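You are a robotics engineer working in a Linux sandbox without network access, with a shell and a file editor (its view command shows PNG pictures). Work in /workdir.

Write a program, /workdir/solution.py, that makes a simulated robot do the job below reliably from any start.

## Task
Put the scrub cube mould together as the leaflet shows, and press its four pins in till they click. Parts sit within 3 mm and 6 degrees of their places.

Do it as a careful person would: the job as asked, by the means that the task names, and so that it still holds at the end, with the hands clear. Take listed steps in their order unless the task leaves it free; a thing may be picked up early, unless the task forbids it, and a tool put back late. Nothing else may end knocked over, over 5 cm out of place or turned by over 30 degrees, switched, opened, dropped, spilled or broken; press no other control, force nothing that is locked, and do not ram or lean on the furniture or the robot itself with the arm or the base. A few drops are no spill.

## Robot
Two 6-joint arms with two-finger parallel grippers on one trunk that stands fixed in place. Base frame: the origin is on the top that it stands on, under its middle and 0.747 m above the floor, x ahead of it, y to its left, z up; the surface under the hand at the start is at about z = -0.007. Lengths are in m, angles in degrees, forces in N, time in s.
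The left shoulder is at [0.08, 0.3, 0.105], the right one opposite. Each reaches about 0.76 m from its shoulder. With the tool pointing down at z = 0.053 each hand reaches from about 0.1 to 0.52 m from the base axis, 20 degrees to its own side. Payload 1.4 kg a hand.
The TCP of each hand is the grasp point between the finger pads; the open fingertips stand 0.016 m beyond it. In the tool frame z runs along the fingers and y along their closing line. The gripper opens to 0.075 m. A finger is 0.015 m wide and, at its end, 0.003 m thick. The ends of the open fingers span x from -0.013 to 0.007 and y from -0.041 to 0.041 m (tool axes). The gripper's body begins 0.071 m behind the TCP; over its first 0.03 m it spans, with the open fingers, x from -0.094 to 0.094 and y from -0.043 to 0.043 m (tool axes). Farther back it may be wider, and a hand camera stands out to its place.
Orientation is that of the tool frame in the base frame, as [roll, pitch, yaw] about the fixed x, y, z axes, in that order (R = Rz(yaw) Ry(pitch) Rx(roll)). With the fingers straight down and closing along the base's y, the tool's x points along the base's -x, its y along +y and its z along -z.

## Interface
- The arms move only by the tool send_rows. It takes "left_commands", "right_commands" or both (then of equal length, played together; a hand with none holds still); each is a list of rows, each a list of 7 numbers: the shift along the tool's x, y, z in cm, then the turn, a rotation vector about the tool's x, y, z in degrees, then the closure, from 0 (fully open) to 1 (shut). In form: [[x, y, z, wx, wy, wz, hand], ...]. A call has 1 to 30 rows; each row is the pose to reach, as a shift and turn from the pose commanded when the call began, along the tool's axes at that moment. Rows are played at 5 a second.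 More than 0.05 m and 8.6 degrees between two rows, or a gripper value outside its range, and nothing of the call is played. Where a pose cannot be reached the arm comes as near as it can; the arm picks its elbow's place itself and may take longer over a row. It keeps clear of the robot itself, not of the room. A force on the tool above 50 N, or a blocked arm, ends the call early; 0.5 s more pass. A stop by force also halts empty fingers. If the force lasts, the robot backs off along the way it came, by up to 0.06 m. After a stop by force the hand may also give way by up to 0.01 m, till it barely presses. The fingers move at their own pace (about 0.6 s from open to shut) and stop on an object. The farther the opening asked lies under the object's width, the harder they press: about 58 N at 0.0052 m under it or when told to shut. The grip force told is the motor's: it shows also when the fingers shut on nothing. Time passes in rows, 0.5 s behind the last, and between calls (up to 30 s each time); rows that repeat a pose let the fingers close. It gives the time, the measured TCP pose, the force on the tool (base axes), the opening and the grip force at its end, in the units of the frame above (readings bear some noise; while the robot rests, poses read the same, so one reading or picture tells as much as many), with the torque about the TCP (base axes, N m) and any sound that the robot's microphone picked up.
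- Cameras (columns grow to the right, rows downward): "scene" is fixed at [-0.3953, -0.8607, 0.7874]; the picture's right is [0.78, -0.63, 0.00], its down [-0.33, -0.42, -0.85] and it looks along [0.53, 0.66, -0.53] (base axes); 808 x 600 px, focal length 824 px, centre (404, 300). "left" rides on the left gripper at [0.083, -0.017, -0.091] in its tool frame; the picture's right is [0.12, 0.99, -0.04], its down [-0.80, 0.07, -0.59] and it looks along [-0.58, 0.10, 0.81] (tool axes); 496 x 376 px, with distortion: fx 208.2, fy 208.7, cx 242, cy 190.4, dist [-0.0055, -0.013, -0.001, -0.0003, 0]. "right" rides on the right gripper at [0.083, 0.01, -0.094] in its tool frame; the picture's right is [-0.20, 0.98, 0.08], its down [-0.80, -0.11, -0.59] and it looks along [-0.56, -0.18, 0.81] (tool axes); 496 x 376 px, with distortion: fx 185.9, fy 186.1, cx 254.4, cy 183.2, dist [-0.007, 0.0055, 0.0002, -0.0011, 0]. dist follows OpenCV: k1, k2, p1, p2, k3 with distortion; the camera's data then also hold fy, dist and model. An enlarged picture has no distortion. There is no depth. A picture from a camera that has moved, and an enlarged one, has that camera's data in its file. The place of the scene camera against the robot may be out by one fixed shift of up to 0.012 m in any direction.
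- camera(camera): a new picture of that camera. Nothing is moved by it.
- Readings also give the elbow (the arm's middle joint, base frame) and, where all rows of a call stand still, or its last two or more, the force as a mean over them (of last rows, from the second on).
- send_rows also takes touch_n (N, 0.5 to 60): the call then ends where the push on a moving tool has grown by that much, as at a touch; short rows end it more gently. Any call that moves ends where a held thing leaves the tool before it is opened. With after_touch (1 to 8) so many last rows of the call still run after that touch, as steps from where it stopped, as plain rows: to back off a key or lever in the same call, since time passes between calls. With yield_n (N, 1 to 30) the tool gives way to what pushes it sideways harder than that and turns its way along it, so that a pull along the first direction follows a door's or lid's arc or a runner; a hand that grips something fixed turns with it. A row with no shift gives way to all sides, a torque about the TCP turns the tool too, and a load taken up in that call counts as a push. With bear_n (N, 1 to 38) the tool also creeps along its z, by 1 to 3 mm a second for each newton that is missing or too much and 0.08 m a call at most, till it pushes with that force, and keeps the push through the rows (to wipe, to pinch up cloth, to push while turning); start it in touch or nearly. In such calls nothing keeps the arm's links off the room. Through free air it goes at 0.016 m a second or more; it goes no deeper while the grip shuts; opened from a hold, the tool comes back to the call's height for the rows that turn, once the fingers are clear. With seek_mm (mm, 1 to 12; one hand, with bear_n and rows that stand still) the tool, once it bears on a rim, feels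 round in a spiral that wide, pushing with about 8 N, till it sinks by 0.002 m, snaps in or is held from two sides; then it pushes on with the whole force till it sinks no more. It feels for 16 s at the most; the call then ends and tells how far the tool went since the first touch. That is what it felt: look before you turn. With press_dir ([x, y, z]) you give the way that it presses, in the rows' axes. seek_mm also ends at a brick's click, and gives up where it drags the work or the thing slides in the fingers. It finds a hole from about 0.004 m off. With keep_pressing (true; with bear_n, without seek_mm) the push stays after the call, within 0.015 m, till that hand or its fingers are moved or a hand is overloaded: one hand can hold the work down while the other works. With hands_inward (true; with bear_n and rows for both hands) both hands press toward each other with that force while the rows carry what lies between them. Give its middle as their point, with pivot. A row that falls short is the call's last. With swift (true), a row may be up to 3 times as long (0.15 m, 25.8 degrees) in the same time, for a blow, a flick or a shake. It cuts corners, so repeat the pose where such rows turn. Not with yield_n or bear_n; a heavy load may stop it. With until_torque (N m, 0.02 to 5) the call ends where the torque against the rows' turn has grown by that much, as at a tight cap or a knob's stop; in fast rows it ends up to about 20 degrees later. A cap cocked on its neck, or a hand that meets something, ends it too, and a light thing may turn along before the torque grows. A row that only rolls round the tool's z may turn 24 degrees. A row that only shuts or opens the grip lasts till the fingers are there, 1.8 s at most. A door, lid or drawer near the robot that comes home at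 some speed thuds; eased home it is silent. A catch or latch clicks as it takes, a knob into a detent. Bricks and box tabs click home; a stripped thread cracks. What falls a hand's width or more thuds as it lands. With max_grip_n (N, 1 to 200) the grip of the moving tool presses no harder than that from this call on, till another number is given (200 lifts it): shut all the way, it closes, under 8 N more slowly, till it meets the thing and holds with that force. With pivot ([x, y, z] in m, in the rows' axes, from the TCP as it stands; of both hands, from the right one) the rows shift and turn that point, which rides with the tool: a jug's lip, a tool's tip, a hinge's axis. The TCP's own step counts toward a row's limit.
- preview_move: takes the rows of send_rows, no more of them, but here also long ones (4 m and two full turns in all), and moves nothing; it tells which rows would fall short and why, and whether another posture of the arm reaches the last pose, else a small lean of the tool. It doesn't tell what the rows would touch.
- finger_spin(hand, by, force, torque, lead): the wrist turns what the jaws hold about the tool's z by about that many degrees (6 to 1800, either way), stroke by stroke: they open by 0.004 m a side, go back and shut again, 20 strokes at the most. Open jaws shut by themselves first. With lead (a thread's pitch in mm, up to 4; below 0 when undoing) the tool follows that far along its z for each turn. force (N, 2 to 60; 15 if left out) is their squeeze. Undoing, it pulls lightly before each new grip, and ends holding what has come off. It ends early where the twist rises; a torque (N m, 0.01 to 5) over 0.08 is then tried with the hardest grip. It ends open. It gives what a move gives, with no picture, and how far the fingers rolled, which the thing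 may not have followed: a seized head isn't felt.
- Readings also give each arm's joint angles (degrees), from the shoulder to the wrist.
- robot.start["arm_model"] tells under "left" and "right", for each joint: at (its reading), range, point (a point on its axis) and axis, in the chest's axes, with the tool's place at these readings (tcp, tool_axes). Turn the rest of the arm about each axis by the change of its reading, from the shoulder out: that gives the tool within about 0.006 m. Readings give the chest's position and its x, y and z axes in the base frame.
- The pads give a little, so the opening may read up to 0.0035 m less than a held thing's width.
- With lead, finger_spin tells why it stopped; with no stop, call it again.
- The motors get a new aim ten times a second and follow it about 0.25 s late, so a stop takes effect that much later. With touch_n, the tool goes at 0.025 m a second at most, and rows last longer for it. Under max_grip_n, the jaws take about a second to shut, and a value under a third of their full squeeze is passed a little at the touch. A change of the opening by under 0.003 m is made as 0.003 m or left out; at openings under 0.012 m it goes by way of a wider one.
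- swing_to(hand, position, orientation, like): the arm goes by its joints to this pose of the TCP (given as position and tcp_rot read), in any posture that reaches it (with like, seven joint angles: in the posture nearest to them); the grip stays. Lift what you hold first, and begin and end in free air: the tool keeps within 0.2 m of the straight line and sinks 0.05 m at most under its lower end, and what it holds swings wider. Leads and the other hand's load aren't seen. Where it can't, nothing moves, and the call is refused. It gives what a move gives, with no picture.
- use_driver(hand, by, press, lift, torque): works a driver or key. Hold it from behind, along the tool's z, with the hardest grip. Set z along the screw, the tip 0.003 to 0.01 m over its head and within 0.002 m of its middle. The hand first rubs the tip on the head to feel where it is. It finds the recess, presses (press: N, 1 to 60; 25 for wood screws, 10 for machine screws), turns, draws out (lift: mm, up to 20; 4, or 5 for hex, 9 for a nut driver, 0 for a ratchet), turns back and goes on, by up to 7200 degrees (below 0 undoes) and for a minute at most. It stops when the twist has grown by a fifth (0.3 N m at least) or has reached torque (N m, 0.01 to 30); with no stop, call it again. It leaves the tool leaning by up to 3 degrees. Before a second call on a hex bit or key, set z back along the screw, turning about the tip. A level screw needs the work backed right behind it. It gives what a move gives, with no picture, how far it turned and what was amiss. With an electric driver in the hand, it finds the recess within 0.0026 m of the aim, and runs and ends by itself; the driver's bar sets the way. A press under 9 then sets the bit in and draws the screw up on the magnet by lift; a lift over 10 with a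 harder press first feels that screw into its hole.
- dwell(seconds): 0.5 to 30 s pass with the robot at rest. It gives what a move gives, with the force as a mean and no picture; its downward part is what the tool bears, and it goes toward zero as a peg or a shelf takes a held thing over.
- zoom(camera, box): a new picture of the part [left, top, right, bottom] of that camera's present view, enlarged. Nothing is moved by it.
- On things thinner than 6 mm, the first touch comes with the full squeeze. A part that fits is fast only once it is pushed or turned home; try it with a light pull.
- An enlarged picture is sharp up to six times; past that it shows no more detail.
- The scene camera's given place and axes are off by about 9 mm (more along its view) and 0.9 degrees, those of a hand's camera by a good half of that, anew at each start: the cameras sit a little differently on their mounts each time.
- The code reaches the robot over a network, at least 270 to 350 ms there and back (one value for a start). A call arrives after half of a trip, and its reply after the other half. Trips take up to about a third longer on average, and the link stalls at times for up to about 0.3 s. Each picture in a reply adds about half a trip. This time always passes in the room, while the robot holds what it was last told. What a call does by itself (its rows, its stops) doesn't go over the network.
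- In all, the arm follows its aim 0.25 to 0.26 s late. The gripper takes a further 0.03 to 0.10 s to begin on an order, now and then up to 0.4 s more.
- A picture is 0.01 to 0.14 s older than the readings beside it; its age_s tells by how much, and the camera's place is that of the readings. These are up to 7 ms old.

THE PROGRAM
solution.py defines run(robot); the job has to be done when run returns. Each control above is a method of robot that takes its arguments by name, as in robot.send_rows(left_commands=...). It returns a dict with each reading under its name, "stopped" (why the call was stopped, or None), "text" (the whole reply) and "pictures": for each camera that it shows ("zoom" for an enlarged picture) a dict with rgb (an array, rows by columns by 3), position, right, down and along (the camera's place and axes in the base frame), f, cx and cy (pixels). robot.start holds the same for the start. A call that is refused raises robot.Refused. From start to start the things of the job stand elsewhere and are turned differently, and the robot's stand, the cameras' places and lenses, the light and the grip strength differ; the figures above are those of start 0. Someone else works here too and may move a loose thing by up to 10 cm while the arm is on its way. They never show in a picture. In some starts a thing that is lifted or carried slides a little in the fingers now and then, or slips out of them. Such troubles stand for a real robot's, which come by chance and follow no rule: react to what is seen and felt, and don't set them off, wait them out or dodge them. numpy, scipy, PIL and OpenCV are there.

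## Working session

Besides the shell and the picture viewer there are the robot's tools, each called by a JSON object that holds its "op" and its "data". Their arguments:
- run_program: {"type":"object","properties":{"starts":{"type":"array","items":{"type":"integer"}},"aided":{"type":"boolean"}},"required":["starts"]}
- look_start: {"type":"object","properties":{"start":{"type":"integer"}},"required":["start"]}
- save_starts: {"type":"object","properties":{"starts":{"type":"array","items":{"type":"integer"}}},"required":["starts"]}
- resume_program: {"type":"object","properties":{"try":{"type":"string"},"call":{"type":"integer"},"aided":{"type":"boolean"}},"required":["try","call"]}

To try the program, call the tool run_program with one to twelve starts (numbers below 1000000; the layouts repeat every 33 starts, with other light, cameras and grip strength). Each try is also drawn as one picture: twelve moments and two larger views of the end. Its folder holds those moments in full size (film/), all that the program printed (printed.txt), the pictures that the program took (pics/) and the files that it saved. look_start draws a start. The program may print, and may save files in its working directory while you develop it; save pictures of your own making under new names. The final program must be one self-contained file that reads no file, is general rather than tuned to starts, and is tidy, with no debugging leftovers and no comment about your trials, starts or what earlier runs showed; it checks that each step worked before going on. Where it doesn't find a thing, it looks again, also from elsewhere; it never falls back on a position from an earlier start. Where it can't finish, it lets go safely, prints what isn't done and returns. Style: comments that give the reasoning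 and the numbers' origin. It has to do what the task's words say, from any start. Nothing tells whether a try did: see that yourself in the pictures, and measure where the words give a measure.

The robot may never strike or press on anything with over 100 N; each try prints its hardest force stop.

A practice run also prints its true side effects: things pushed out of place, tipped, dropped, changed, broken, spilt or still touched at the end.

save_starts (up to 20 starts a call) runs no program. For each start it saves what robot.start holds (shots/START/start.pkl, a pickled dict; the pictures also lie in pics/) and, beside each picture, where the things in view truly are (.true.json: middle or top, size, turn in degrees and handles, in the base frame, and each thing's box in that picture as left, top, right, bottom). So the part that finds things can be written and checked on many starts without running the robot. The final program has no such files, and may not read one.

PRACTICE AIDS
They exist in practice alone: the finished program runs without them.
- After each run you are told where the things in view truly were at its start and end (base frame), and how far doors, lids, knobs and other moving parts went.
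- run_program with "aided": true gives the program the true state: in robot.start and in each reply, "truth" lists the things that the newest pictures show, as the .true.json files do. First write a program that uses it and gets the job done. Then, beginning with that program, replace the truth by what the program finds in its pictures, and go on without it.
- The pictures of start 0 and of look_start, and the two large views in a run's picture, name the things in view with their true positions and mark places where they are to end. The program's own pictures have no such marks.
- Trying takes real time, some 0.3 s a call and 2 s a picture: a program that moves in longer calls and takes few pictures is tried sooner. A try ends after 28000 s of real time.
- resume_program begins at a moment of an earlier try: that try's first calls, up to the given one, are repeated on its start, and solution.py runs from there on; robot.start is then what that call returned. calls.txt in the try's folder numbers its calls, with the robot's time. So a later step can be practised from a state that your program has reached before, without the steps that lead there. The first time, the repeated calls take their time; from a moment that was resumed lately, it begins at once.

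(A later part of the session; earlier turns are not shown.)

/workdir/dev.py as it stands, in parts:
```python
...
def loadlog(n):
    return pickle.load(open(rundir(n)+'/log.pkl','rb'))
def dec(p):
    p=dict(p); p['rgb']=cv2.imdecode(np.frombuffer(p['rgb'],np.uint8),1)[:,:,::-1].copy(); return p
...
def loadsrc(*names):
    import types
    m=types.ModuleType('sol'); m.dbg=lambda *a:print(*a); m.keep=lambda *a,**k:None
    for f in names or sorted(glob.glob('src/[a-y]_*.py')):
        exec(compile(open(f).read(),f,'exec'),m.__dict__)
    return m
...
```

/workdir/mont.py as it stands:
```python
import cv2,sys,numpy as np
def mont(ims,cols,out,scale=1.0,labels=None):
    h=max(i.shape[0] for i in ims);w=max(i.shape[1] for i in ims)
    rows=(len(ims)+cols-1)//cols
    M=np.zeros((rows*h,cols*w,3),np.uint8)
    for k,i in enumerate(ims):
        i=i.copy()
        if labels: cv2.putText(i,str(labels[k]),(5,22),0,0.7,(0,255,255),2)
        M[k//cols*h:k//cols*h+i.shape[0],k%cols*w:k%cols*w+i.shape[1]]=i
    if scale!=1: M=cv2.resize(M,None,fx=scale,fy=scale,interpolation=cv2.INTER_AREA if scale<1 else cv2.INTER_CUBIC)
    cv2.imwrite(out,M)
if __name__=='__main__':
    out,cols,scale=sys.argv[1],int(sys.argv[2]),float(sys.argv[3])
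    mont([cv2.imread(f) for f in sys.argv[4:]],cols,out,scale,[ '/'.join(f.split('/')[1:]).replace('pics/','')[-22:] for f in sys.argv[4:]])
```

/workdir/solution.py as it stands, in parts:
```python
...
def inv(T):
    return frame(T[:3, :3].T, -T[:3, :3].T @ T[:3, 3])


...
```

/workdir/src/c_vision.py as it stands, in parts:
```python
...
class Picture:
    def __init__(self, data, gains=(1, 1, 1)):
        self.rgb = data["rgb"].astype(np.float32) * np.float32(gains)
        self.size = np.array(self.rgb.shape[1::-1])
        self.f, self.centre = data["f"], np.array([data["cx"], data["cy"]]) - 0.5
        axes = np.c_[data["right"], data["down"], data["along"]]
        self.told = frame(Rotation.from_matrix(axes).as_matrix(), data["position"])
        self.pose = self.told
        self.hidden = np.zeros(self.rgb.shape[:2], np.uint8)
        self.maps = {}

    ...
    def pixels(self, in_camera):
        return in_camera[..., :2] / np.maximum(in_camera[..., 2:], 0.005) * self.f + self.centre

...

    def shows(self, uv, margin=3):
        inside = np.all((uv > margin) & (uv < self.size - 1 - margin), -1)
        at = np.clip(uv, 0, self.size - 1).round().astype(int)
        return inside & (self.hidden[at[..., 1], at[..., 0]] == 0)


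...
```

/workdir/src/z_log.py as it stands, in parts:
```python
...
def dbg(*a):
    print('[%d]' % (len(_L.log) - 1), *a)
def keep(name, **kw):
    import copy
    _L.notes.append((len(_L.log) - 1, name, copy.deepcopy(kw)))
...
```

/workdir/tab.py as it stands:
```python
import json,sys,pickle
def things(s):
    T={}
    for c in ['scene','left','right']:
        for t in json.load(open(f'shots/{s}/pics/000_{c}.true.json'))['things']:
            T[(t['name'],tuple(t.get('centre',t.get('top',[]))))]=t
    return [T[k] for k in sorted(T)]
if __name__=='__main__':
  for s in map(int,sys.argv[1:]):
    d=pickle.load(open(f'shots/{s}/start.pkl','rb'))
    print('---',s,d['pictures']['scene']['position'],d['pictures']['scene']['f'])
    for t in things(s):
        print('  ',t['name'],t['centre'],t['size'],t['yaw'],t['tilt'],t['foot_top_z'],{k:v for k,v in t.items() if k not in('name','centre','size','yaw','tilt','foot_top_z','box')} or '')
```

View /workdir/v/m1.png

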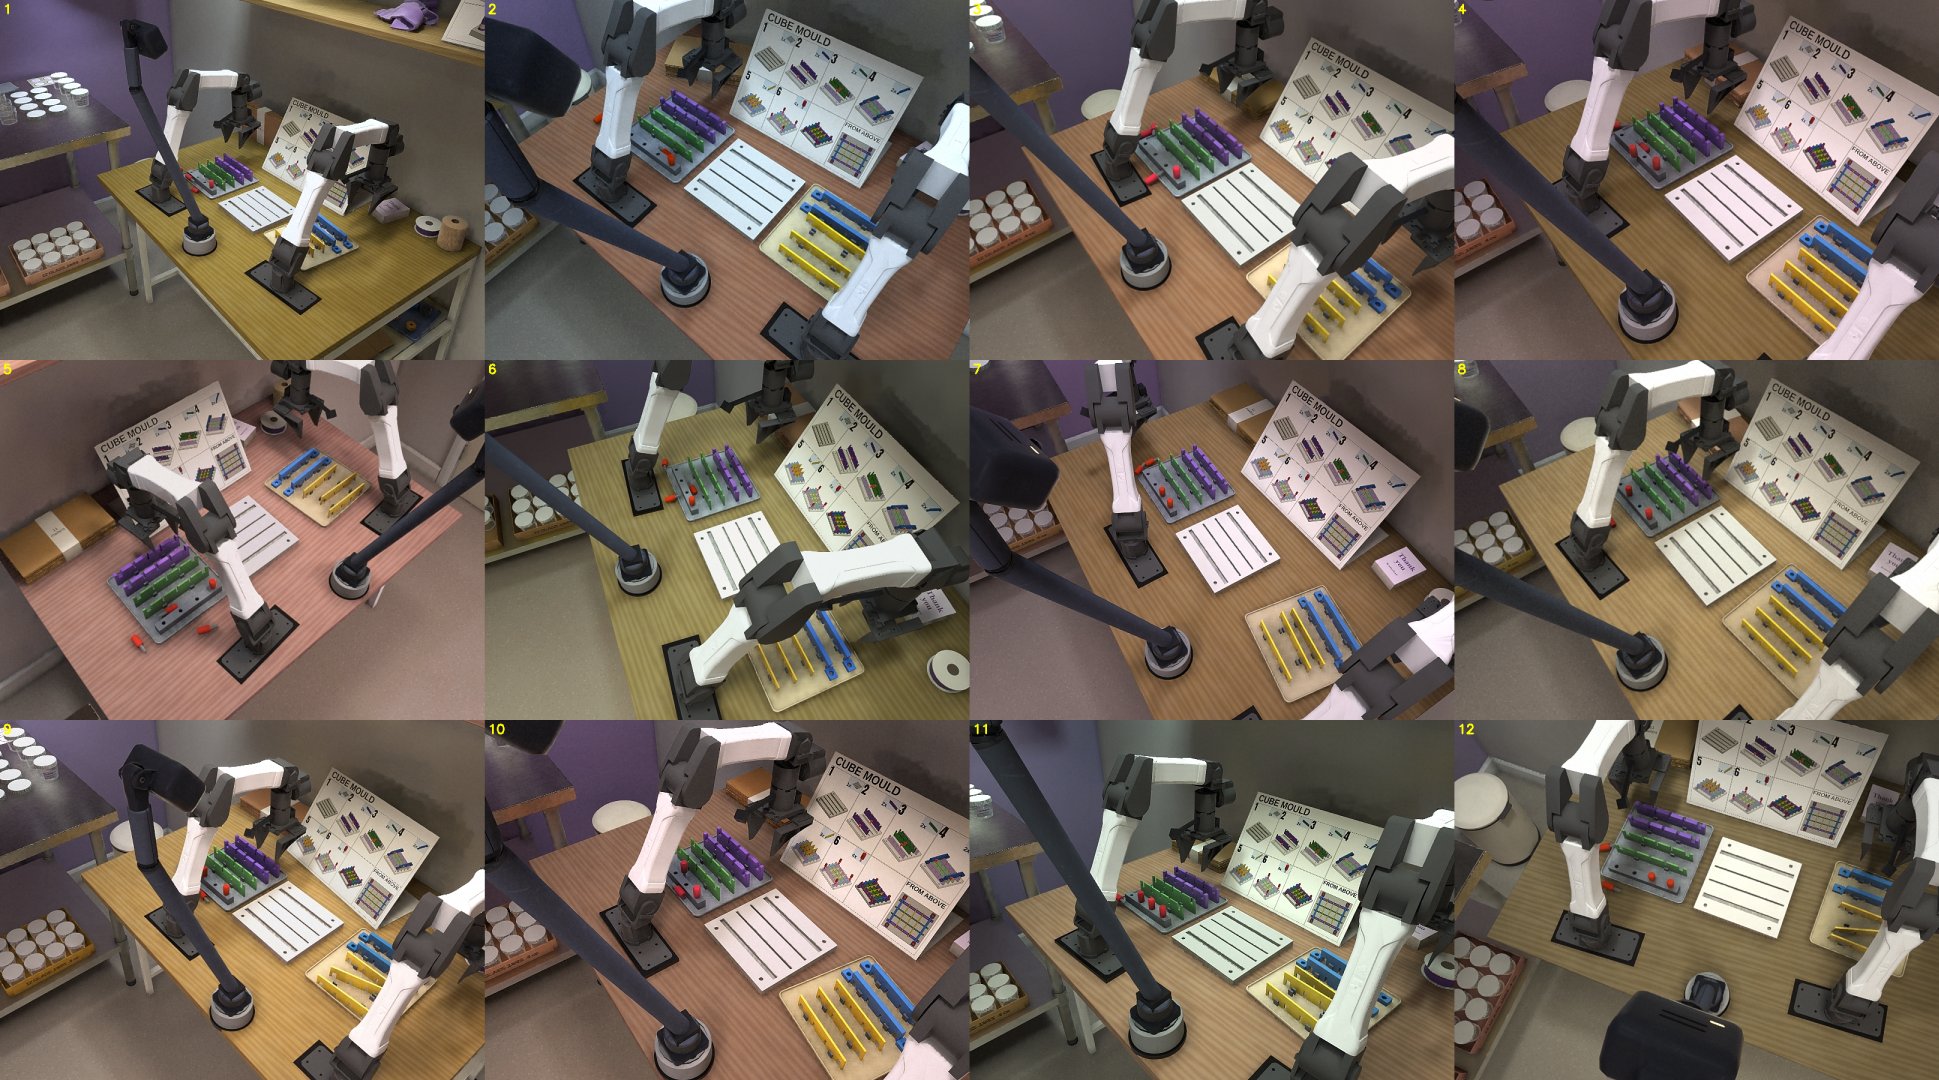

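View /workdir/v/m2.png

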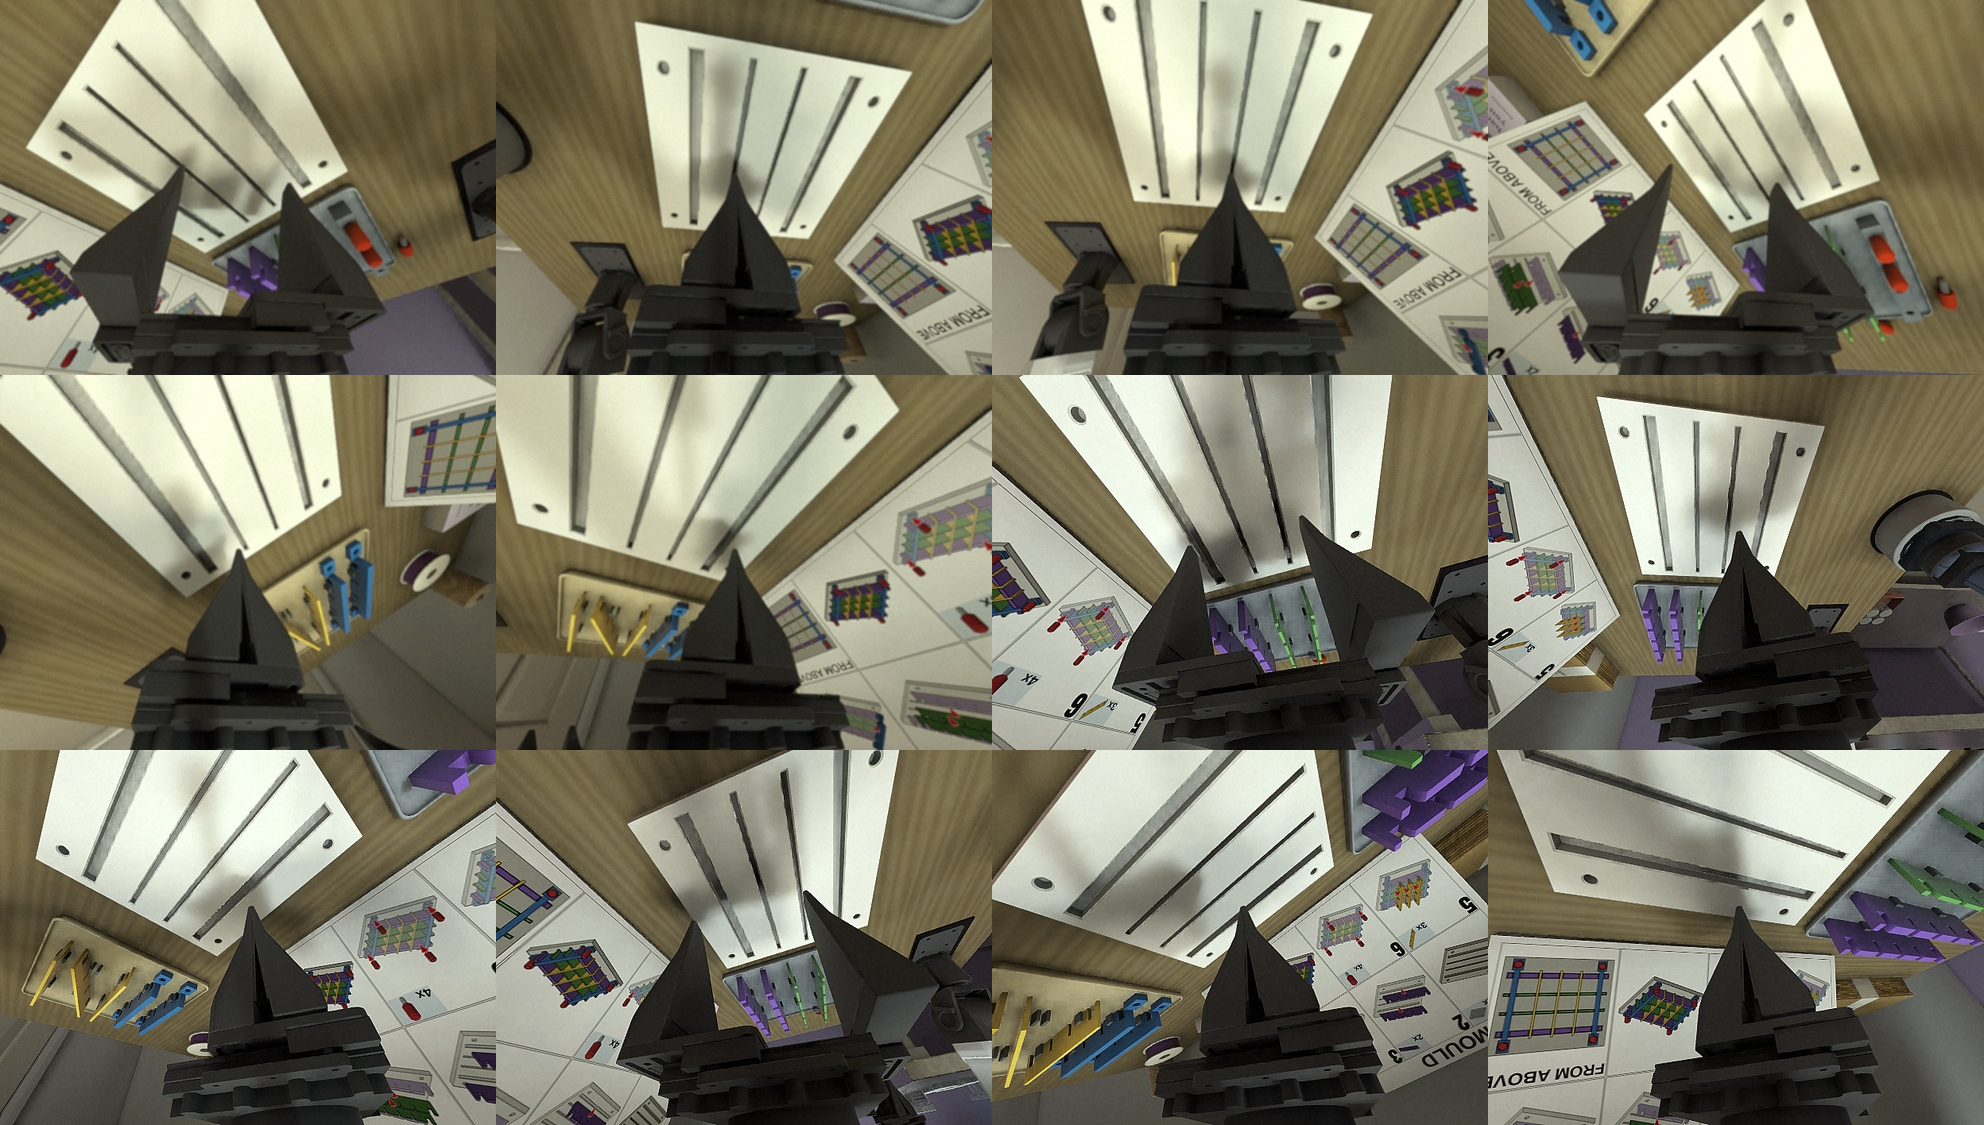

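```bash
cd /workdir && head -14 runs/006_start12/printed.txt | cut -c1-200; echo; cat exp/e3.py; head -60 runs/007_start12/printed.txt | cut -c1-170
```

```text
[6] left [ 0.04 -0.4   0.11  0.5  -0.08 -0.23] [ 0.04 -0.4   0.11  0.5  -0.08 -0.23] [-2.02  1.74  2.07  0.11  0.19 -0.26] [-1.5  1.8 -0.1]
[9] left [ 0.34 -0.23 -0.08 -0.19 -0.05  0.36] [ 0.33 -0.24 -0.06 -0.2  -0.05  0.45] [-1.07 -2.5   1.61 -0.4  -0.3   0.12] [-2.3  1.5 -0.6]
[12] left [-0.12 -0.29  0.19 -0.31 -0.1  -0.02] [-0.12 -0.29  0.19 -0.31 -0.1  -0.02] [ 0.8  -0.21  1.03 -0.39 -0.16  0.1 ] [-1.   2.3  0.1]
[15] left [ 0.09 -0.23 -0.19  0.06 -0.03 -0.23] [ 0.09 -0.23 -0.19  0.06 -0.03 -0.23] [-0.32 -0.71  2.43 -0.31 -0.19 -0.33] [-2.9  2.  -1.2]
[18] left [ 0.35  0.64 -1.7   0.77  0.05  0.24] [ 0.35  0.64 -1.7   0.77  0.05  0.24] [-0.28 -3.61  2.2  -0.19 -0.23 -0.11] [-0.7  0.8 -0.7]
[21] left [-0.02  0.3  -0.1   0.14 -0.1   0.24] [-0.02  0.3  -0.1   0.14 -0.1   0.24] [-0.46  0.13 -1.4   0.25  0.26  0.26] [ 1.3 -2.1 -0.1]
[24] left [ 0.05  0.41 -0.08  0.07 -0.06 -0.16] [ 0.06  0.39 -0.03  0.04 -0.06 -0.15] [-0.42 -0.39 -2.13  0.2   0.35 -0.21] [ 1.1 -2.   0.5]
[27] left [-0.46  0.3   0.15  0.08 -0.1   0.02] [-0.22  0.21  0.25 -0.1   0.    0.06] [ 0.7   1.3  -2.21  0.31  0.19  0.28] [ 0.6 -1.7  0.2]
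[30] left [ 0.07  0.63 -0.55  0.31  0.05 -0.26] [ 0.07  0.63 -0.55  0.31  0.05 -0.26] [ 0.4  -0.58 -1.66  0.25  0.31 -0.33] [ 0.3 -1.2  0. ]
[33] left [-0.49  0.46 -0.09  0.04 -0.11  0.05] [-0.28  0.51 -0.08 -0.02 -0.11  0.06] [ 1.18  1.03 -3.1   0.26  0.34  0.34] [ 1.9 -2.   0.1]
[36] left [-0.38 -0.24  0.09 -0.56  0.03 -0.03] [-0.38 -0.24  0.09 -0.56  0.03 -0.03] [ 3.3  -0.03  0.99 -0.58 -0.4   0.35] [-1.1  1.6 -0.4]
[39] left [-0.08 -0.16 -0.56  0.3  -0.03  0.15] [-0.08 -0.16 -0.56  0.3  -0.03  0.15] [ 0.94 -0.72  3.4  -0.37 -0.21  0.22] [-0.5  0.9  1.1]
[42] left [-0.19 -0.22 -0.36  0.22 -0.05 -0.27] [-0.18 -0.31  0.08  0.09  0.01 -0.26] [ 1.1   1.16  2.05 -0.12 -0.08 -0.08] [ 1.2  0.2 -0.2]
[45] left [-0.17  0.54 -0.39  0.3  -0.04 -0.32] [-0.17  0.54 -0.39  0.3  -0.04 -0.32] [ 1.28  0.39 -1.94  0.39  0.21 -0.14] [ 1.2 -1.7 -0.5]


def run(robot):
    L,R=Arm0(robot,'left'),Arm0(robot,'right')
    ty=[t for t in robot.start['truth'] if t['name']=='mould side tray'][0]['centre'][1]
    B=np.array([0.295,ty-0.25,0.013])
    a=L; a.swing(frame(down(150),(0.27,0.12,0.13))); a.g=1
    T0=frame(down(90),B+[0,0,0.06])
    a.line(T0); dbg('arrive',a.qerr(),a.err()); a.pic()
    for k in range(3): a.take(robot.dwell(seconds=1.0)); dbg('dwell',a.qerr(),a.err(),a.F)
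    for ax in range(3):
        for d in [1,2,3,4,5,6,5,4,3,2,1,0]:
            T=T0.copy(); T[ax,3]+=d*0.001; a.rows([T]); dbg('step',ax,d,a.qerr(),a.err(T0),a.F)
            if d%3==0: a.pic()
    rng=np.random.default_rng(0)
    for mode in range(3):
      for trial in range(3):
        T=T0@motion(np.r_[rng.normal(0,0.004,3),rng.normal(0,0.02,3)]); q=a.c.ik(T,a.q)
        a.rows([T]); dbg('go',a.qerr(),a.err())
        qc=q.copy()
        for it in range(3):
            if mode==0:
                qc-=np.radians(a.qerr(T)); a.rows([a.c.fk(qc)[0]])
            else:
                if it: qc-=0.7*np.radians(a.qerr(T))
                amp=np.radians([.5,.7,.7,.8,.5,.6])*[1,1,-1,1,1,1]
                seq=[1.3,-1.15,1,-.85,.7,-.55,.4,-.2,0] if mode==1 else [1,1,-.8,-.8,.6,.6,-.45,-.45,.3,.3,0]
                a.rows([a.c.fk(qc+amp*k)[0] for k in seq])
            dbg(' mode',mode,a.qerr(T),a.err(T),a.F)
        a.pic()
[2] arrive [ 0.13 -0.81  0.88 -0.34  0.06  0.33] [-1.8  1.1  1.8 -0.2 -0.2  0.2]
[4] dwell [ 0.13 -0.85  0.89 -0.32  0.06  0.33] [-1.9  1.2  2.  -0.2 -0.2  0.2] [-0.5  2.8 -0.6]
[5] dwell [ 0.13 -0.85  0.89 -0.32  0.06  0.33] [-1.9  1.2  2.  -0.2 -0.2  0.2] [-1.5  2.6 -1.4]
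[6] dwell [ 0.13 -0.85  0.89 -0.32  0.06  0.33] [-1.9  1.2  2.  -0.2 -0.2  0.2] [-1.4  2.3 -0.5]
[7] step 0 1 [ 0.2  -0.77  0.73 -0.32  0.01  0.4 ] [-1.1  0.3  2.1 -0.3 -0.2  0.2] [-1.9  1.3 -1.7]
[8] step 0 2 [ 0.22 -0.68  0.39 -0.21  0.04  0.32] [ 0.4 -0.5  2.9 -0.4 -0.3  0.1] [-1.4  1.3  0.1]
[9] step 0 3 [ 0.26 -0.58  0.43 -0.26  0.09  0.36] [ 1.3 -0.6  2.1 -0.3 -0.3  0.1] [-0.8  1.8 -0.9]
[11] step 0 4 [ 0.25 -0.58  0.68 -0.51  0.09  0.25] [ 2.4 -0.6  1.  -0.3 -0.3  0. ] [-5.4  7.4 -2. ]
[12] step 0 5 [ 0.26 -0.52  0.49 -0.38  0.09  0.26] [ 3.5 -0.8  1.4 -0.3 -0.3  0. ] [-2.4  2.2 -0.4]
[13] step 0 6 [ 0.23 -0.64  0.58 -0.44  0.03  0.23] [ 4.5 -0.7  1.8 -0.4 -0.3  0. ] [-2.2  1.8  0.2]
[15] step 0 5 [ 0.16 -0.49  0.3  -0.31  0.03  0.06] [ 4.3 -0.9  1.9 -0.4 -0.3 -0.1] [-1.4  0.5 -0.6]
[16] step 0 4 [ 0.27 -0.27 -0.01 -0.22  0.03 -0.03] [ 3.2 -2.   1.7 -0.4 -0.3 -0.3] [0.2 0.6 0.3]
[17] step 0 3 [ 0.03 -0.3   0.35 -0.32  0.06 -0.16] [ 3.1 -0.1  0.5 -0.2 -0.2 -0.2] [ 1.2 -0.7  0.6]
[19] step 0 2 [-0.06 -0.16  0.25 -0.22  0.03 -0.26] [ 2.6  0.3  0.  -0.1 -0.1 -0.2] [ 1.  -1.5  0.8]
[20] step 0 1 [ 0.04  0.16  0.15 -0.15  0.11 -0.16] [ 1.1  0.1 -1.7  0.2 -0.  -0.2] [ 2.5 -2.   1.6]
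[21] step 0 0 [-0.12  0.15  0.24 -0.03 -0.   -0.22] [ 0.3  1.3 -1.9  0.3  0.2 -0.1] [ 1.8 -1.2  1. ]
[23] step 1 1 [-0.23  0.36  0.19  0.01 -0.12 -0.12] [ 0.5  2.6 -3.1  0.4  0.4  0.1] [-3.2  3.5 -1.7]
[24] step 1 2 [-0.03  0.43 -0.07  0.13 -0.03 -0.03] [-0.2  2.5 -2.5  0.4  0.3  0. ] [ 0.9 -3.4  0.7]
[25] step 1 3 [ 0.05  0.52 -0.09  0.16  0.02  0.05] [-0.6  3.3 -2.9  0.5  0.3  0. ] [ 1.3 -2.1  0.9]
[27] step 1 4 [ 0.08  0.54 -0.15  0.2   0.02  0.18] [-0.8  4.1 -2.8  0.5  0.3  0.1] [ 2.5 -2.   0. ]
[28] step 1 5 [ 0.1   0.13  0.33  0.03 -0.03  0.2 ] [-1.7  5.9 -2.1  0.4  0.3  0.1] [ 1.2 -2.7  0.8]
[29] step 1 6 [ 0.24  0.13  0.57 -0.2  -0.03  0.24] [-2.5  6.4 -3.1  0.4  0.3  0. ] [ 4.8 -6.5  2.2]
[31] step 1 5 [ 0.1  -0.04  0.89 -0.26  0.02  0.2 ] [-2.1  6.9 -3.2  0.5  0.3  0.1] [-1.   0.5 -0.4]
[32] step 1 4 [ 0.09 -0.19  0.76 -0.34  0.02  0.19] [-1.5  5.1 -1.8  0.2  0.1  0.1] [-0.8  0.8 -1.2]
[33] step 1 3 [ 0.07 -0.46  0.88 -0.56  0.03  0.07] [-1.   3.7 -0.7 -0.1 -0.1  0. ] [-1.   1.4 -1.2]
[35] step 1 2 [-0.   -0.66  0.93 -0.63  0.    0.  ] [-0.5  2.8  0.4 -0.3 -0.2  0. ] [-2.2  2.3  0.1]
[36] step 1 1 [ 0.   -0.57  0.63 -0.51 -0.05 -0.09] [-0.2  1.1  1.  -0.4 -0.2 -0.1] [-1.7  3.3 -1.6]
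[37] step 1 0 [-0.05 -0.56  0.55 -0.44 -0.05 -0.15] [ 0.2  0.3  1.3 -0.4 -0.2 -0.1] [-0.9  3.1 -0.4]
[39] step 2 1 [-0.05 -0.5   0.52 -0.47 -0.05 -0.15] [ 0.3  0.1  2.  -0.4 -0.2 -0.1] [-1.   3.  -1.4]
[40] step 2 2 [-0.04 -0.39  0.22 -0.19  0.   -0.14] [ 0.4  0.1  3.6 -0.3 -0.2 -0.1] [-6.1  8.9 -3.1]
[41] step 2 3 [-0.07 -0.49  0.58 -0.67 -0.02 -0.17] [ 0.8 -0.3  3.6 -0.5 -0.3 -0.1] [-0.2  0.8  0.1]
[43] step 2 4 [-0.15 -0.4   0.43 -0.38  0.   -0.15] [ 1.   0.6  4.8 -0.3 -0.2  0. ] [-2.2  4.3 -1.9]
[44] step 2 5 [-0.12 -0.28  0.1  -0.17  0.   -0.12] [ 1.   0.1  6.4 -0.3 -0.2  0. ] [-2.5  5.1 -2.5]
[45] step 2 6 [-0.08 -0.38  0.46 -0.58  0.03 -0.08] [ 1.  -0.2  6.4 -0.4 -0.3  0. ] [-1.3  2.2  0.1]
[47] step 2 5 [-0.08 -0.37  0.23 -0.35  0.03 -0.08] [ 1.  -0.2  6.4 -0.4 -0.3  0. ] [-0.3  1.6 -1. ]
[48] step 2 4 [-0.1  -0.32  0.   -0.18  0.03 -0.1 ] [ 1.2 -0.3  6.  -0.4 -0.3  0. ] [0.1 1.2 0.2]
[49] step 2 3 [-0.08 -0.47  0.28 -0.17  0.   -0.08] [ 0.4  0.5  4.9 -0.3 -0.2  0. ] [ 0.6 -0.3 -0.3]
[51] step 2 2 [-0.05 -0.47  0.18 -0.06  0.01 -0.05] [ 0.2  0.4  4.4 -0.3 -0.2  0. ] [0.2 0.3 0.7]
[52] step 2 1 [ 0.01 -0.32 -0.16  0.12  0.   -0.09] [ 0.2 -0.3  3.8 -0.3 -0.2 -0.1] [1.2 0.5 1.5]
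[53] step 2 0 [-0.04 -0.31 -0.19  0.28 -0.02 -0.14] [ 0.2  0.3  2.9 -0.2 -0.1 -0.1] [ 0.5  0.3 -0.3]
[55] go [ 0.13  0.32 -0.26  0.14  0.27  0.14] [ 0.03 -0.4  -0.94  0.31 -0.12  0.01]
[56]  mode 0 [-0.02  0.36 -0.19  0.22  0.16  0.1 ] [ 0.23  0.6  -1.44  0.41  0.08  0.11] [0.4 0.2 0. ]
[57]  mode 0 [-0.08  0.15 -0.02  0.01 -0.37  0.03] [-0.47 -0.2  -1.04 -0.08  0.38  0.11] [ 0.3  0.4 -0.1]
[58]  mode 0 [ 0.02  0.02  0.01 -0.05 -0.12 -0.17] [-0.17 -0.4  -0.24 -0.09  0.08 -0.19] [ 1.7 -2.4 -0.3]
[60] go [ 0.09  0.6  -0.21 -0.02 -0.17  0.05] [-0.59 -1.22 -3.21  0.21  0.35 -0.05]
[61]  mode 0 [ 0.    0.51 -0.18  0.18 -0.2   0.06] [-0.69 -0.12 -2.61  0.31  0.45  0.05] [ 0.1 -1.2 -0.3]
[62]  mode 0 [ 0.03 -0.26 -0.16  0.08  0.19  0.08] [ 0.51 -0.22  2.49 -0.19 -0.35  0.06] [ 0.9 -1.3 -0.3]
[63]  mode 0 [ 0.03 -0.41 -0.01  0.04  0.04 -0.21] [ 0.11 -0.12  2.79 -0.29 -0.25 -0.24] [ 4.6 -6.3  0.5]
[65] go [-0.01 -0.72  0.63 -0.63  0.09  0.04] [ 0.48 -0.2   2.12 -0.57 -0.47  0.05]
[66]  mode 0 [ 0.02  0.32 -0.52  0.55  0.05  0.06] [-0.22  0.3   0.22  0.33  0.14  0.04] [ 2.4 -2.1 -0.9]
[67]  mode 0 [-0.09  0.38 -0.56  0.48  0.14 -0.05] [ 0.98  0.5  -0.08  0.33  0.04  0.04] [-0.6  1.3 -0.3]
[68]  mode 0 [-0.07  0.31  0.25 -0.33 -0.14 -0.03] [ 0.18 -0.1  -3.28  0.12  0.24  0.04] [ 2.7 -3.5  1.2]
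[70] go [ 0.28  0.6  -0.47 -0.06  0.37  0.18] [ 0.23 -2.15 -2.11  0.27 -0.27 -0.1 ]
[71]  mode 1 [-0.04  0.18  0.03 -0.15  0.01  0.26] [ 0.23 -0.15 -1.41  0.07  0.04  0.29] [ 2.6 -2.8  0.3]
[72]  mode 1 [ 0.02 -0.19 -0.07  0.03 -0.08  0.01] [-0.17 -0.45  1.49 -0.23 -0.06 -0.01] [-1.5  1.  -1.1]
[73]  mode 1 [-0.11  0.09  0.35 -0.2   0.12 -0.12] [ 0.63  1.25 -2.01  0.27  0.03 -0.01] [ 1.3 -3.2  0.1]
[75] go [-0.07  0.97 -1.31  1.03 -0.1  -0.11] [ 0.62 -0.51 -0.77  0.52  0.45 -0.04]
[76]  mode 1 [ 0.06 -0.15  0.67 -0.47 -0.04  0.02] [-0.88  0.39 -1.87  0.02  0.06 -0.04] [-2.   2.6 -0.8]
[77]  mode 1 [-0.12  0.1  -0.33  0.27 -0.04 -0.17] [ 0.82  0.29  0.73  0.02  0.06 -0.04] [-0.3  0.5 -0.9]
[78]  mode 1 [ 0.17  0.12 -0.13  0.13  0.24  0.13] [-0.48 -0.31 -0.07  0.22 -0.14 -0.04] [-4.9  8.6 -2.5]
```

```bash
cd /workdir && python3 -c "
from tab import *
import collections
for s in range(0,33):
    T=things(s)
    print(s,[(t['name'][:7],t['centre'],t['size'],t['yaw'],t['tilt']) for t in T if t['name'] not in ('side wall','long divider','end wall','cross divider','locking pin','mould end tray','mould side tray','card pack') and 'reel' not in t['name'] and 'mailer' not in t['name']])
" | cut -c1-260 | head -14
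```

```text
0 []
1 []
2 []
3 []
4 []
5 []
6 []
7 [('twine s', [0.624, -0.333, 0.039], [0.064, 0.064, 0.083], -91.0, 0)]
8 [('mould b', [0.306, 0.112, 0.009], [0.221, 0.215, 0.018], -95.0, 0)]
9 [('mould b', [0.309, 0.121, 0.009], [0.226, 0.22, 0.019], -92.0, 0)]
10 [('mould b', [0.298, 0.127, 0.0], [0.214, 0.208, 0.018], -90.0, 0)]
11 []
12 []
13 []
```

```bash
cd /workdir && cp src/b_shapes.py exp/b_old.py && cp src/c_vision.py exp/c_old.py && cat > src/a_kin.py <<'EOF'
"""Put the scrub cube mould together and press its four pins home.

The fits are closer than the arms' readings are true, so the hand cameras do the measuring. Edge models of the
parts are fitted to the pictures: first the base's, from several sides, which tells how each arm errs; then each
part's before it is gripped; then the held part's and the mould's in one picture, to steer the one into the other.
Lengths are in m and angles in radians unless MM or DEG stands beside them. Poses are 4 x 4 matrices.
"""
import itertools
import math

import cv2
import numpy as np
from numpy.linalg import inv
from scipy.spatial.transform import Rotation

MM, DEG = 0.001, math.pi / 180
X, Y, Z = 0, 1, 2


class Setback(Exception):
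    """A step has not worked; it may on another attempt."""


# ---------------------------------------------------------------- poses

def norm(v):
    return np.linalg.norm(v, axis=-1)


def unit(v):
    return np.asarray(v, float) / np.expand_dims(norm(v) + 1e-12, -1)


def frame(axes=np.eye(3), origin=(0, 0, 0)):
    pose = np.zeros(np.broadcast_shapes(np.shape(axes)[:-2], np.shape(origin)[:-1]) + (4, 4))
    pose[..., :3, :3], pose[..., :3, 3], pose[..., 3, 3] = axes, origin, 1
    return pose


def shift(x=0.0, y=0.0, z=0.0):
    return frame(origin=np.stack(np.broadcast_arrays(x, y, z), -1))


def turn(axis, angle):
    pose = frame(origin=np.zeros(np.shape(angle) + (3,)))
    i, j = (axis + 1) % 3, (axis + 2) % 3
    pose[..., i, i] = pose[..., j, j] = np.cos(angle)
    pose[..., j, i], pose[..., i, j] = np.sin(angle), -np.sin(angle)
    return pose


def motion(x):
    """The pose given by a shift and a rotation vector; twist is the reverse."""
    return frame(cv2.Rodrigues(np.array(x[3:6], float))[0], x[:3])


def twist(pose):
    return np.concatenate([pose[..., :3, 3], Rotation.from_matrix(pose[..., :3, :3]).as_rotvec()], -1)


def nudged(pose, x):
    """The pose shifted along the room's axes and turned about them, round its own origin; gap is the reverse."""
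    return frame(motion(x)[:3, :3] @ pose[:3, :3], pose[:3, 3] + x[:3])


def gap(pose, goal):
    return twist(frame(goal[:3, :3] @ pose[:3, :3].T, goal[:3, 3] - pose[:3, 3]))


def apply(pose, points):
    moved = np.asarray(points, float) @ np.swapaxes(pose[..., :3, :3], -1, -2)
    return moved + (pose[:3, 3] if pose.ndim == 2 else pose[..., None, :3, 3])


def grid(*values):
    """Every combination of the values, one array for each argument."""
    return np.array(list(itertools.product(*values)), float).T
EOF
cat > src/d_arm.py <<'EOF'


# ---------------------------------------------------------------- the arms

# From arm_model, with the upper arm upright, the forearm level and the tool down: for each joint the step from the
# joint before, its axis, and its reading in that posture. The seven readings include one of a joint that isn't there.
JOINTS = [0, 1, 3, 4, 5, 6]
SHOULDER_REACH, UPPER_ARM, FOREARM, WRIST_DROP = 0.02, 0.264, (0.245, 0.060), 0.074
LINKS = [(shift(), Z), (shift(x=SHOULDER_REACH), Y), (shift(z=UPPER_ARM), Y), (shift(FOREARM[0], 0, FOREARM[1]), Y),
         (shift(z=-WRIST_DROP), X), (shift(), Z)]
UPRIGHT = np.array([0, 0, 90, 90, 90, 0]) * DEG
WRIST_TO_TOOL = shift(-0.044, 0, -0.1663) @ turn(Y, math.pi)
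FULL_OPENING = 0.075
FINGERTIP = 0.016
# The links' weights (link, centre, kg) are estimates; how far each joint sags beyond its reading for each N m of
# their torque was fitted to hand-camera pictures of the base.
WEIGHTS = [(1, (0, 0, 0.132), 1.2), (2, (0.122, 0, 0.03), 0.9), (3, (0.04, 0, -0.074), 0.45), (4, (0, 0, -0.035), 0.35),
           (5, (0, 0, -0.086), 0.6)]
SAG = np.array([0, 0.08, 0.08, 0.38, 0.8, 0]) * DEG


class Arm:
    """One arm. Poses given to it and told by it are true ones, as far as its calibration knows."""

    def __init__(self, robot, hand):
        self.robot, self.hand = robot, hand
        start, side = robot.start, 1 if hand == "left" else -1
        model = start["arm_model"][hand]
        self.senses = np.array([-side, 1, 1, 1, side, side])
        self.limits = np.array(model["range"])[JOINTS] * DEG
        self.shoulder = shift(model["point"][0][X], model["point"][0][Y], start["chest position"][Z])
        self.joint_errors, self.mount_error = np.zeros(6), np.eye(4)
        self.calibrated, self.gains = False, np.ones(3)
        self.opening, self.held, self.hold = FULL_OPENING, None, None  # hold: the held part's pose in the tool
        self.read(start)
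        self.command = None
        self.lens = Picture(start["pictures"][hand])
        self.told_mount = inv(self.reading) @ self.lens.pose

    def links(self, joints):
        """The frames of the six links and of the tool."""
        angles, frames = (joints - UPRIGHT) * self.senses, [self.shoulder]
        for i, (step, axis) in enumerate(LINKS):
            frames.append(frames[-1] @ step @ turn(axis, angles[..., i]))
        return frames[1:] + [frames[-1] @ WRIST_TO_TOOL]

    def pose_at(self, joints):
        return self.links(joints)[-1]

    def joints_for(self, pose):
        """The one posture, elbow up, that the joints' ranges may allow; NaN where the arm is too short."""
        wrist = inv(self.shoulder) @ pose @ inv(WRIST_TO_TOOL)
        heading = np.arctan2(wrist[..., Y, 3], wrist[..., X, 3])
        w = turn(Z, -heading) @ wrist
        pitch, roll = np.arctan2(w[..., 0, 2], w[..., 2, 2]), -np.arcsin(np.clip(w[..., 1, 2], -1, 1))
        spin = np.arctan2(w[..., 1, 0], w[..., 1, 1])
        out, up = w[..., X, 3] - SHOULDER_REACH + WRIST_DROP * np.sin(pitch), w[..., Z, 3] + WRIST_DROP * np.cos(pitch)
        span = np.hypot(out, up)
        cosine = (UPPER_ARM ** 2 + span ** 2 - norm(FOREARM) ** 2) / (2 * UPPER_ARM * span)
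        upper = np.arctan2(out, up) - np.where(np.abs(cosine) < 1, np.arccos(np.clip(cosine, -1, 1)), np.nan)
        fore = math.atan2(FOREARM[1], FOREARM[0]) - np.arctan2(up - UPPER_ARM * np.cos(upper), out - UPPER_ARM * np.sin(upper))
        return np.stack([heading, upper, fore - upper, pitch - fore, roll, spin], -1) * self.senses + UPRIGHT

    def slack(self, joints):
        """How far a true posture is from the nearest end of a joint's range."""
        read = joints - self.joint_errors
        return np.nan_to_num(np.minimum(read - self.limits[:, 0], self.limits[:, 1] - read).min(-1), nan=-1.0)

    def torques(self, joints, loads):
        """The torques about the joints from forces on the links, each given as (link, point in it, force)."""
        links, torques = self.links(joints), np.zeros(6)
        origins = np.array([link[:3, 3] for link in links[:6]])
        axes = np.array([link[:3, axis] for link, (_, axis) in zip(links, LINKS)]) * self.senses[:, None]
        for link, point, force in loads:
            torques += (np.cross(apply(links[link], point) - origins, force) * axes).sum(1) * (np.arange(6) <= link)
        return torques

    def sag(self, joints):
        return SAG * self.torques(joints, [(link, centre, (0, 0, -9.81 * mass)) for link, centre, mass in WEIGHTS])

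    @property
    def joints(self):
        read = self.joints_for(self.reading)
        return read + self.joint_errors + self.sag(read)

    @property
    def pose(self):
        return self.pose_at(self.joints)

    @property
    def mount(self):
        return self.told_mount @ self.mount_error

    def reading_for(self, joints):
        read = joints - self.joint_errors
        return self.pose_at(read - self.sag(read))

    def read(self, reply):
        axes = Rotation.from_euler("xyz", reply[self.hand + "_tcp_rot"], degrees=True).as_matrix()
        self.reading = frame(axes, reply[self.hand + "_position"])
        self.width, self.force = reply[self.hand + "_gripper_width"], np.array(reply[self.hand + "_force"])
        self.reply = reply

    def anchor(self):
        """Rows count from the commanded pose, which isn't told, at the start or after a stop; this sets it."""
        self.command = self.reading
        angles = Rotation.from_matrix(self.command[:3, :3]).as_euler("xyz", degrees=True)
        self.read(self.robot.swing_to(hand=self.hand, position=self.command[:3, 3].tolist(), orientation=angles.tolist()))

    def play(self, commands, **options):
        """Send these commanded poses as rows."""
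        if self.command is None:
            self.anchor()
        # Twenty rows turn by less than half a turn, so their rotation vectors don't wrap round.
        for first in range(0, len(commands), 20):
            part = np.array(commands[first:first + 20])
            steps = twist(inv(self.command) @ part)
            rows = np.c_[steps[:, :3] * 100, steps[:, 3:] / DEG, np.full(len(part), 1 - self.opening / FULL_OPENING)]
            self.read(self.robot.send_rows(**{self.hand + "_commands": rows.tolist()}, **options))
            self.command = part[-1]
            if self.reply["stopped"] or "out of reach" in self.reply["text"]:
                dbg("STOP", self.reply["stopped"], [l for l in self.reply["text"].split("\n") if not l.startswith(("left_", "right_", "chest", "time"))])
                self.command = None
                raise Setback(f"the {self.hand} arm was stopped: {self.reply['stopped'] or 'out of reach'}")

    def steps(self, start, end, length=0.03, angle=7 * DEG):
        """Postures on the joints' straight way, with the tool moving no farther than this between them."""
        poses = self.pose_at(np.linspace(start, end, 11))
        moves = twist(inv(poses[:-1]) @ poses[1:])
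        count = math.ceil(10 * max(norm(moves[:, :3]).max() / length, norm(moves[:, 3:]).max() / angle) + 1e-6)
        return np.linspace(start, end, count + 1)[1:]

    def follow(self, postures):
        way = np.concatenate([self.steps(a, b) for a, b in zip([self.joints] + postures, postures)])
        self.play([self.reading_for(joints) for joints in (*way, way[-1], way[-1])])

    def slide(self, goal, step=0.012, **options):
        """Go straight to a nearby pose."""
        start = self.pose
        way = gap(start, goal)
        count = math.ceil(max(norm(way[:3]) / step, norm(way[3:]) / (5 * DEG)) + 1e-6)
        postures = self.joints_for(np.array([nudged(start, way * k / count) for k in range(1, count + 1)]))
        if np.isnan(postures).any():
            raise Setback(f"the {self.hand} arm doesn't reach")
        self.play([self.reading_for(joints) for joints in postures], **options)

    def nudge(self, way, rows=1):
        """Move the command by this much, keeping the lead that it has on the sticking joints."""
        self.play([nudged(self.command, np.asarray(way) * k / rows) for k in range(1, rows + 1)])

    def set_opening(self, opening, **options):
        if self.command is None:
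            self.anchor()
        self.opening = opening
        self.play([self.command] * 3, **options)

    def look(self, around=None):
        """A picture without distortion; enlarged to show little more than these points, if any are given."""
        size = self.lens.size
        low, high = np.zeros(2), size
        if around is not None:
            uv = self.lens.pixels(apply(inv(self.pose @ self.mount), around))
            part = size * np.clip(((np.ptp(uv, axis=0) + 30) / size).max(), 1 / 3, 1)
            low = np.clip((uv.min(0) + uv.max(0) - part) / 2, 0, size - part)
            high = low + part
        reply = self.robot.zoom(camera=self.hand, box=[int(v) for v in (*low, *high)])
        picture = Picture(reply["pictures"]["zoom"], self.gains)
        self.reading = picture.pose @ inv(self.told_mount)
        picture.pose = self.pose @ self.mount
        for piece in gripper_pieces(self.width):
            picture.hide(apply(inv(self.mount), piece), 1.5 * MM if self.calibrated else 6 * MM)
        keep("pic", pose=picture.pose, gains=self.gains, mount=self.mount, width=self.width, hand=self.hand)
        return picture


def finger_section(z):
    """A finger at this z of the tool, measured on pictures (mm): its front, its back and its thickness."""
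    return 7.0, np.interp(z, (-63, -52, -10, 16), (-88, -88, -31, -4)), np.interp(z, (-63, -53, -11, 16), (24, 24, 6.3, 2.2))


def gripper_pieces(width):
    """The corners of convex pieces that make up what the hand's camera sees of its gripper."""
    pieces = [grid((-92, 11), (-50, 50), (-88, -58)).T * MM]
    for side, ends in itertools.product((-1, 1), ((16, -11), (-11, -53, -63))):
        pieces.append(np.array([(x, side * (width / 2 / MM + y), z) for z in ends for x in finger_section(z)[:2]
                                for y in (0, finger_section(z)[2] + 1)]) * MM)
    return pieces
EOF
python3 - <<'EOF'
import re
s=open('/workdir/src/c_vision.py').read()
s=s.replace('''        self.told = frame(Rotation.from_matrix(axes).as_matrix(), data["position"])
        self.pose = self.told
''','''        self.pose = frame(Rotation.from_matrix(axes).as_matrix(), data["position"])
''')
s=s.replace('''    def shows(self''','''    def hide(self, in_camera, margin):
        """Mark what a convex piece of the gripper covers; the fingertips are about 0.13 m from the camera."""
        hull = cv2.convexHull(np.int32(self.pixels(in_camera).round()))
        cv2.fillConvexPoly(self.hidden, hull, 1)
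        cv2.polylines(self.hidden, [hull], True, 1, round(2 * margin / 0.13 * self.f) + 1)

    def shows(self''')
open('/workdir/src/c_vision.py','w').write(s)
EOF
cat > exp/k1.py <<'EOF'
import sys; sys.path.insert(0,'.')
from dev import *
S=loadsrc(); globals().update({k:v for k,v in S.__dict__.items() if k[0]!='_'})
class R: pass
for s in range(0,40,5):
    r=R(); r.start=pickle.load(open(f'shots/{s}/start.pkl','rb'))
    for h in ('left','right'):
        a=Arm(r,h); m=r.start['arm_model'][h]; q=np.array(m['at'])[JOINTS]*DEG
        print(s,h,(a.pose_at(q)[:3,3]-m['tcp']-[0,0,.105])*1000,(a.joints_for(a.reading)-q)/DEG,r.start['chest position'])
log,_=loadlog('runs/006_start12'); r.start=dict(log[0][2]); r.start['pictures']={k:dec(v) for k,v in r.start['pictures'].items()}
for h in('left','right'):
    a=Arm(r,h); E=[]
    for l in log:
        if l[0]=='dwell': a.read(l[2]); E.append(a.joints_for(a.reading)/DEG-np.array(l[2][h+'_joint angles'])[JOINTS])
    print(np.mean(E,0),np.std(E,0))
EOF
python3 exp/k1.py
```

```text
0 left [-0.0004  0.0206 -0.1108] [-0.023   0.0754 -0.1708  0.143  -0.0358 -0.0631] [-0.0001, 0.0001, 0.1049]
0 right [-0.0687 -0.0136 -0.1091] [ 0.0107 -0.0087 -0.0127  0.0187  0.0146 -0.0095] [-0.0001, 0.0001, 0.1049]
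5 left [ 0.0295 -0.003  -0.089 ] [-0.0322  0.0414 -0.0713  0.0774 -0.0255  0.0178] [-0.0001, -0.0001, 0.105]
5 right [-0.0377 -0.0027 -0.0887] [ 0.0242  0.0463 -0.1096  0.0716  0.0443 -0.0161] [-0.0001, -0.0001, 0.105]
10 left [0.0273 0.0215 0.0205] [-0.0334  0.0417 -0.0467  0.0532 -0.026  -0.0735] [-0.0001, -0.0001, 0.105]
10 right [-0.023   0.0218  0.0084] [-0.0529 -0.0563  0.1338 -0.0609 -0.0431 -0.0431] [-0.0001, -0.0001, 0.105]
15 left [-0.0199  0.0453 -0.1387] [ 0.0041  0.0553 -0.1254  0.1177 -0.0089 -0.006 ] [-0.0001, -0.0002, 0.1049]
15 right [ 0.0112  0.0168 -0.1168] [-0.0099  0.0022 -0.0571  0.0321 -0.0116  0.0099] [-0.0001, -0.0002, 0.1049]
20 left [ 0.0316 -0.013  -0.0414] [ 0.0142  0.03   -0.0454  0.0524  0.0445  0.0439] [0.0, 0.0001, 0.105]
20 right [-0.0515  0.0231 -0.0315] [-0.0096 -0.0474  0.0784 -0.0639  0.0255  0.0102] [0.0, 0.0001, 0.105]
25 left [0.0142 0.0583 0.0471] [-0.0018 -0.0379  0.0821 -0.077   0.0022 -0.0319] [-0.0, 0.0001, 0.105]
25 right [ 0.0067 -0.0498 -0.0486] [ 0.0257 -0.0541  0.0576 -0.0554  0.0285 -0.0245] [-0.0, 0.0001, 0.105]
30 left [-0.0284 -0.0369 -0.0806] [ 0.0104  0.0295 -0.0782  0.0888  0.0049  0.0142] [0.0001, 0.0001, 0.105]
30 right [-0.0017 -0.0806 -0.0196] [ 0.0075 -0.0567  0.0907 -0.0882 -0.0027  0.0371] [0.0001, 0.0001, 0.105]
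35 left [-0.0191 -0.051  -0.1118] [ 0.0191  0.0045 -0.078   0.0708  0.0402  0.069 ] [-0.0001, 0.0, 0.105]
35 right [-0.0293 -0.0472 -0.037 ] [ 0.0113  0.0636 -0.119   0.0833  0.0204  0.0509] [-0.0001, 0.0, 0.105]
[ 0.0336 -0.0344 -0.008   0.008  -0.0019 -0.0247] [0.0329 0.0341 0.073  0.0464 0.0302 0.0325]
[ 0.0351 -0.0143  0.0123 -0.0001 -0.0041 -0.0199] [0.0488 0.0339 0.0439 0.0431 0.0265 0.033 ]
```

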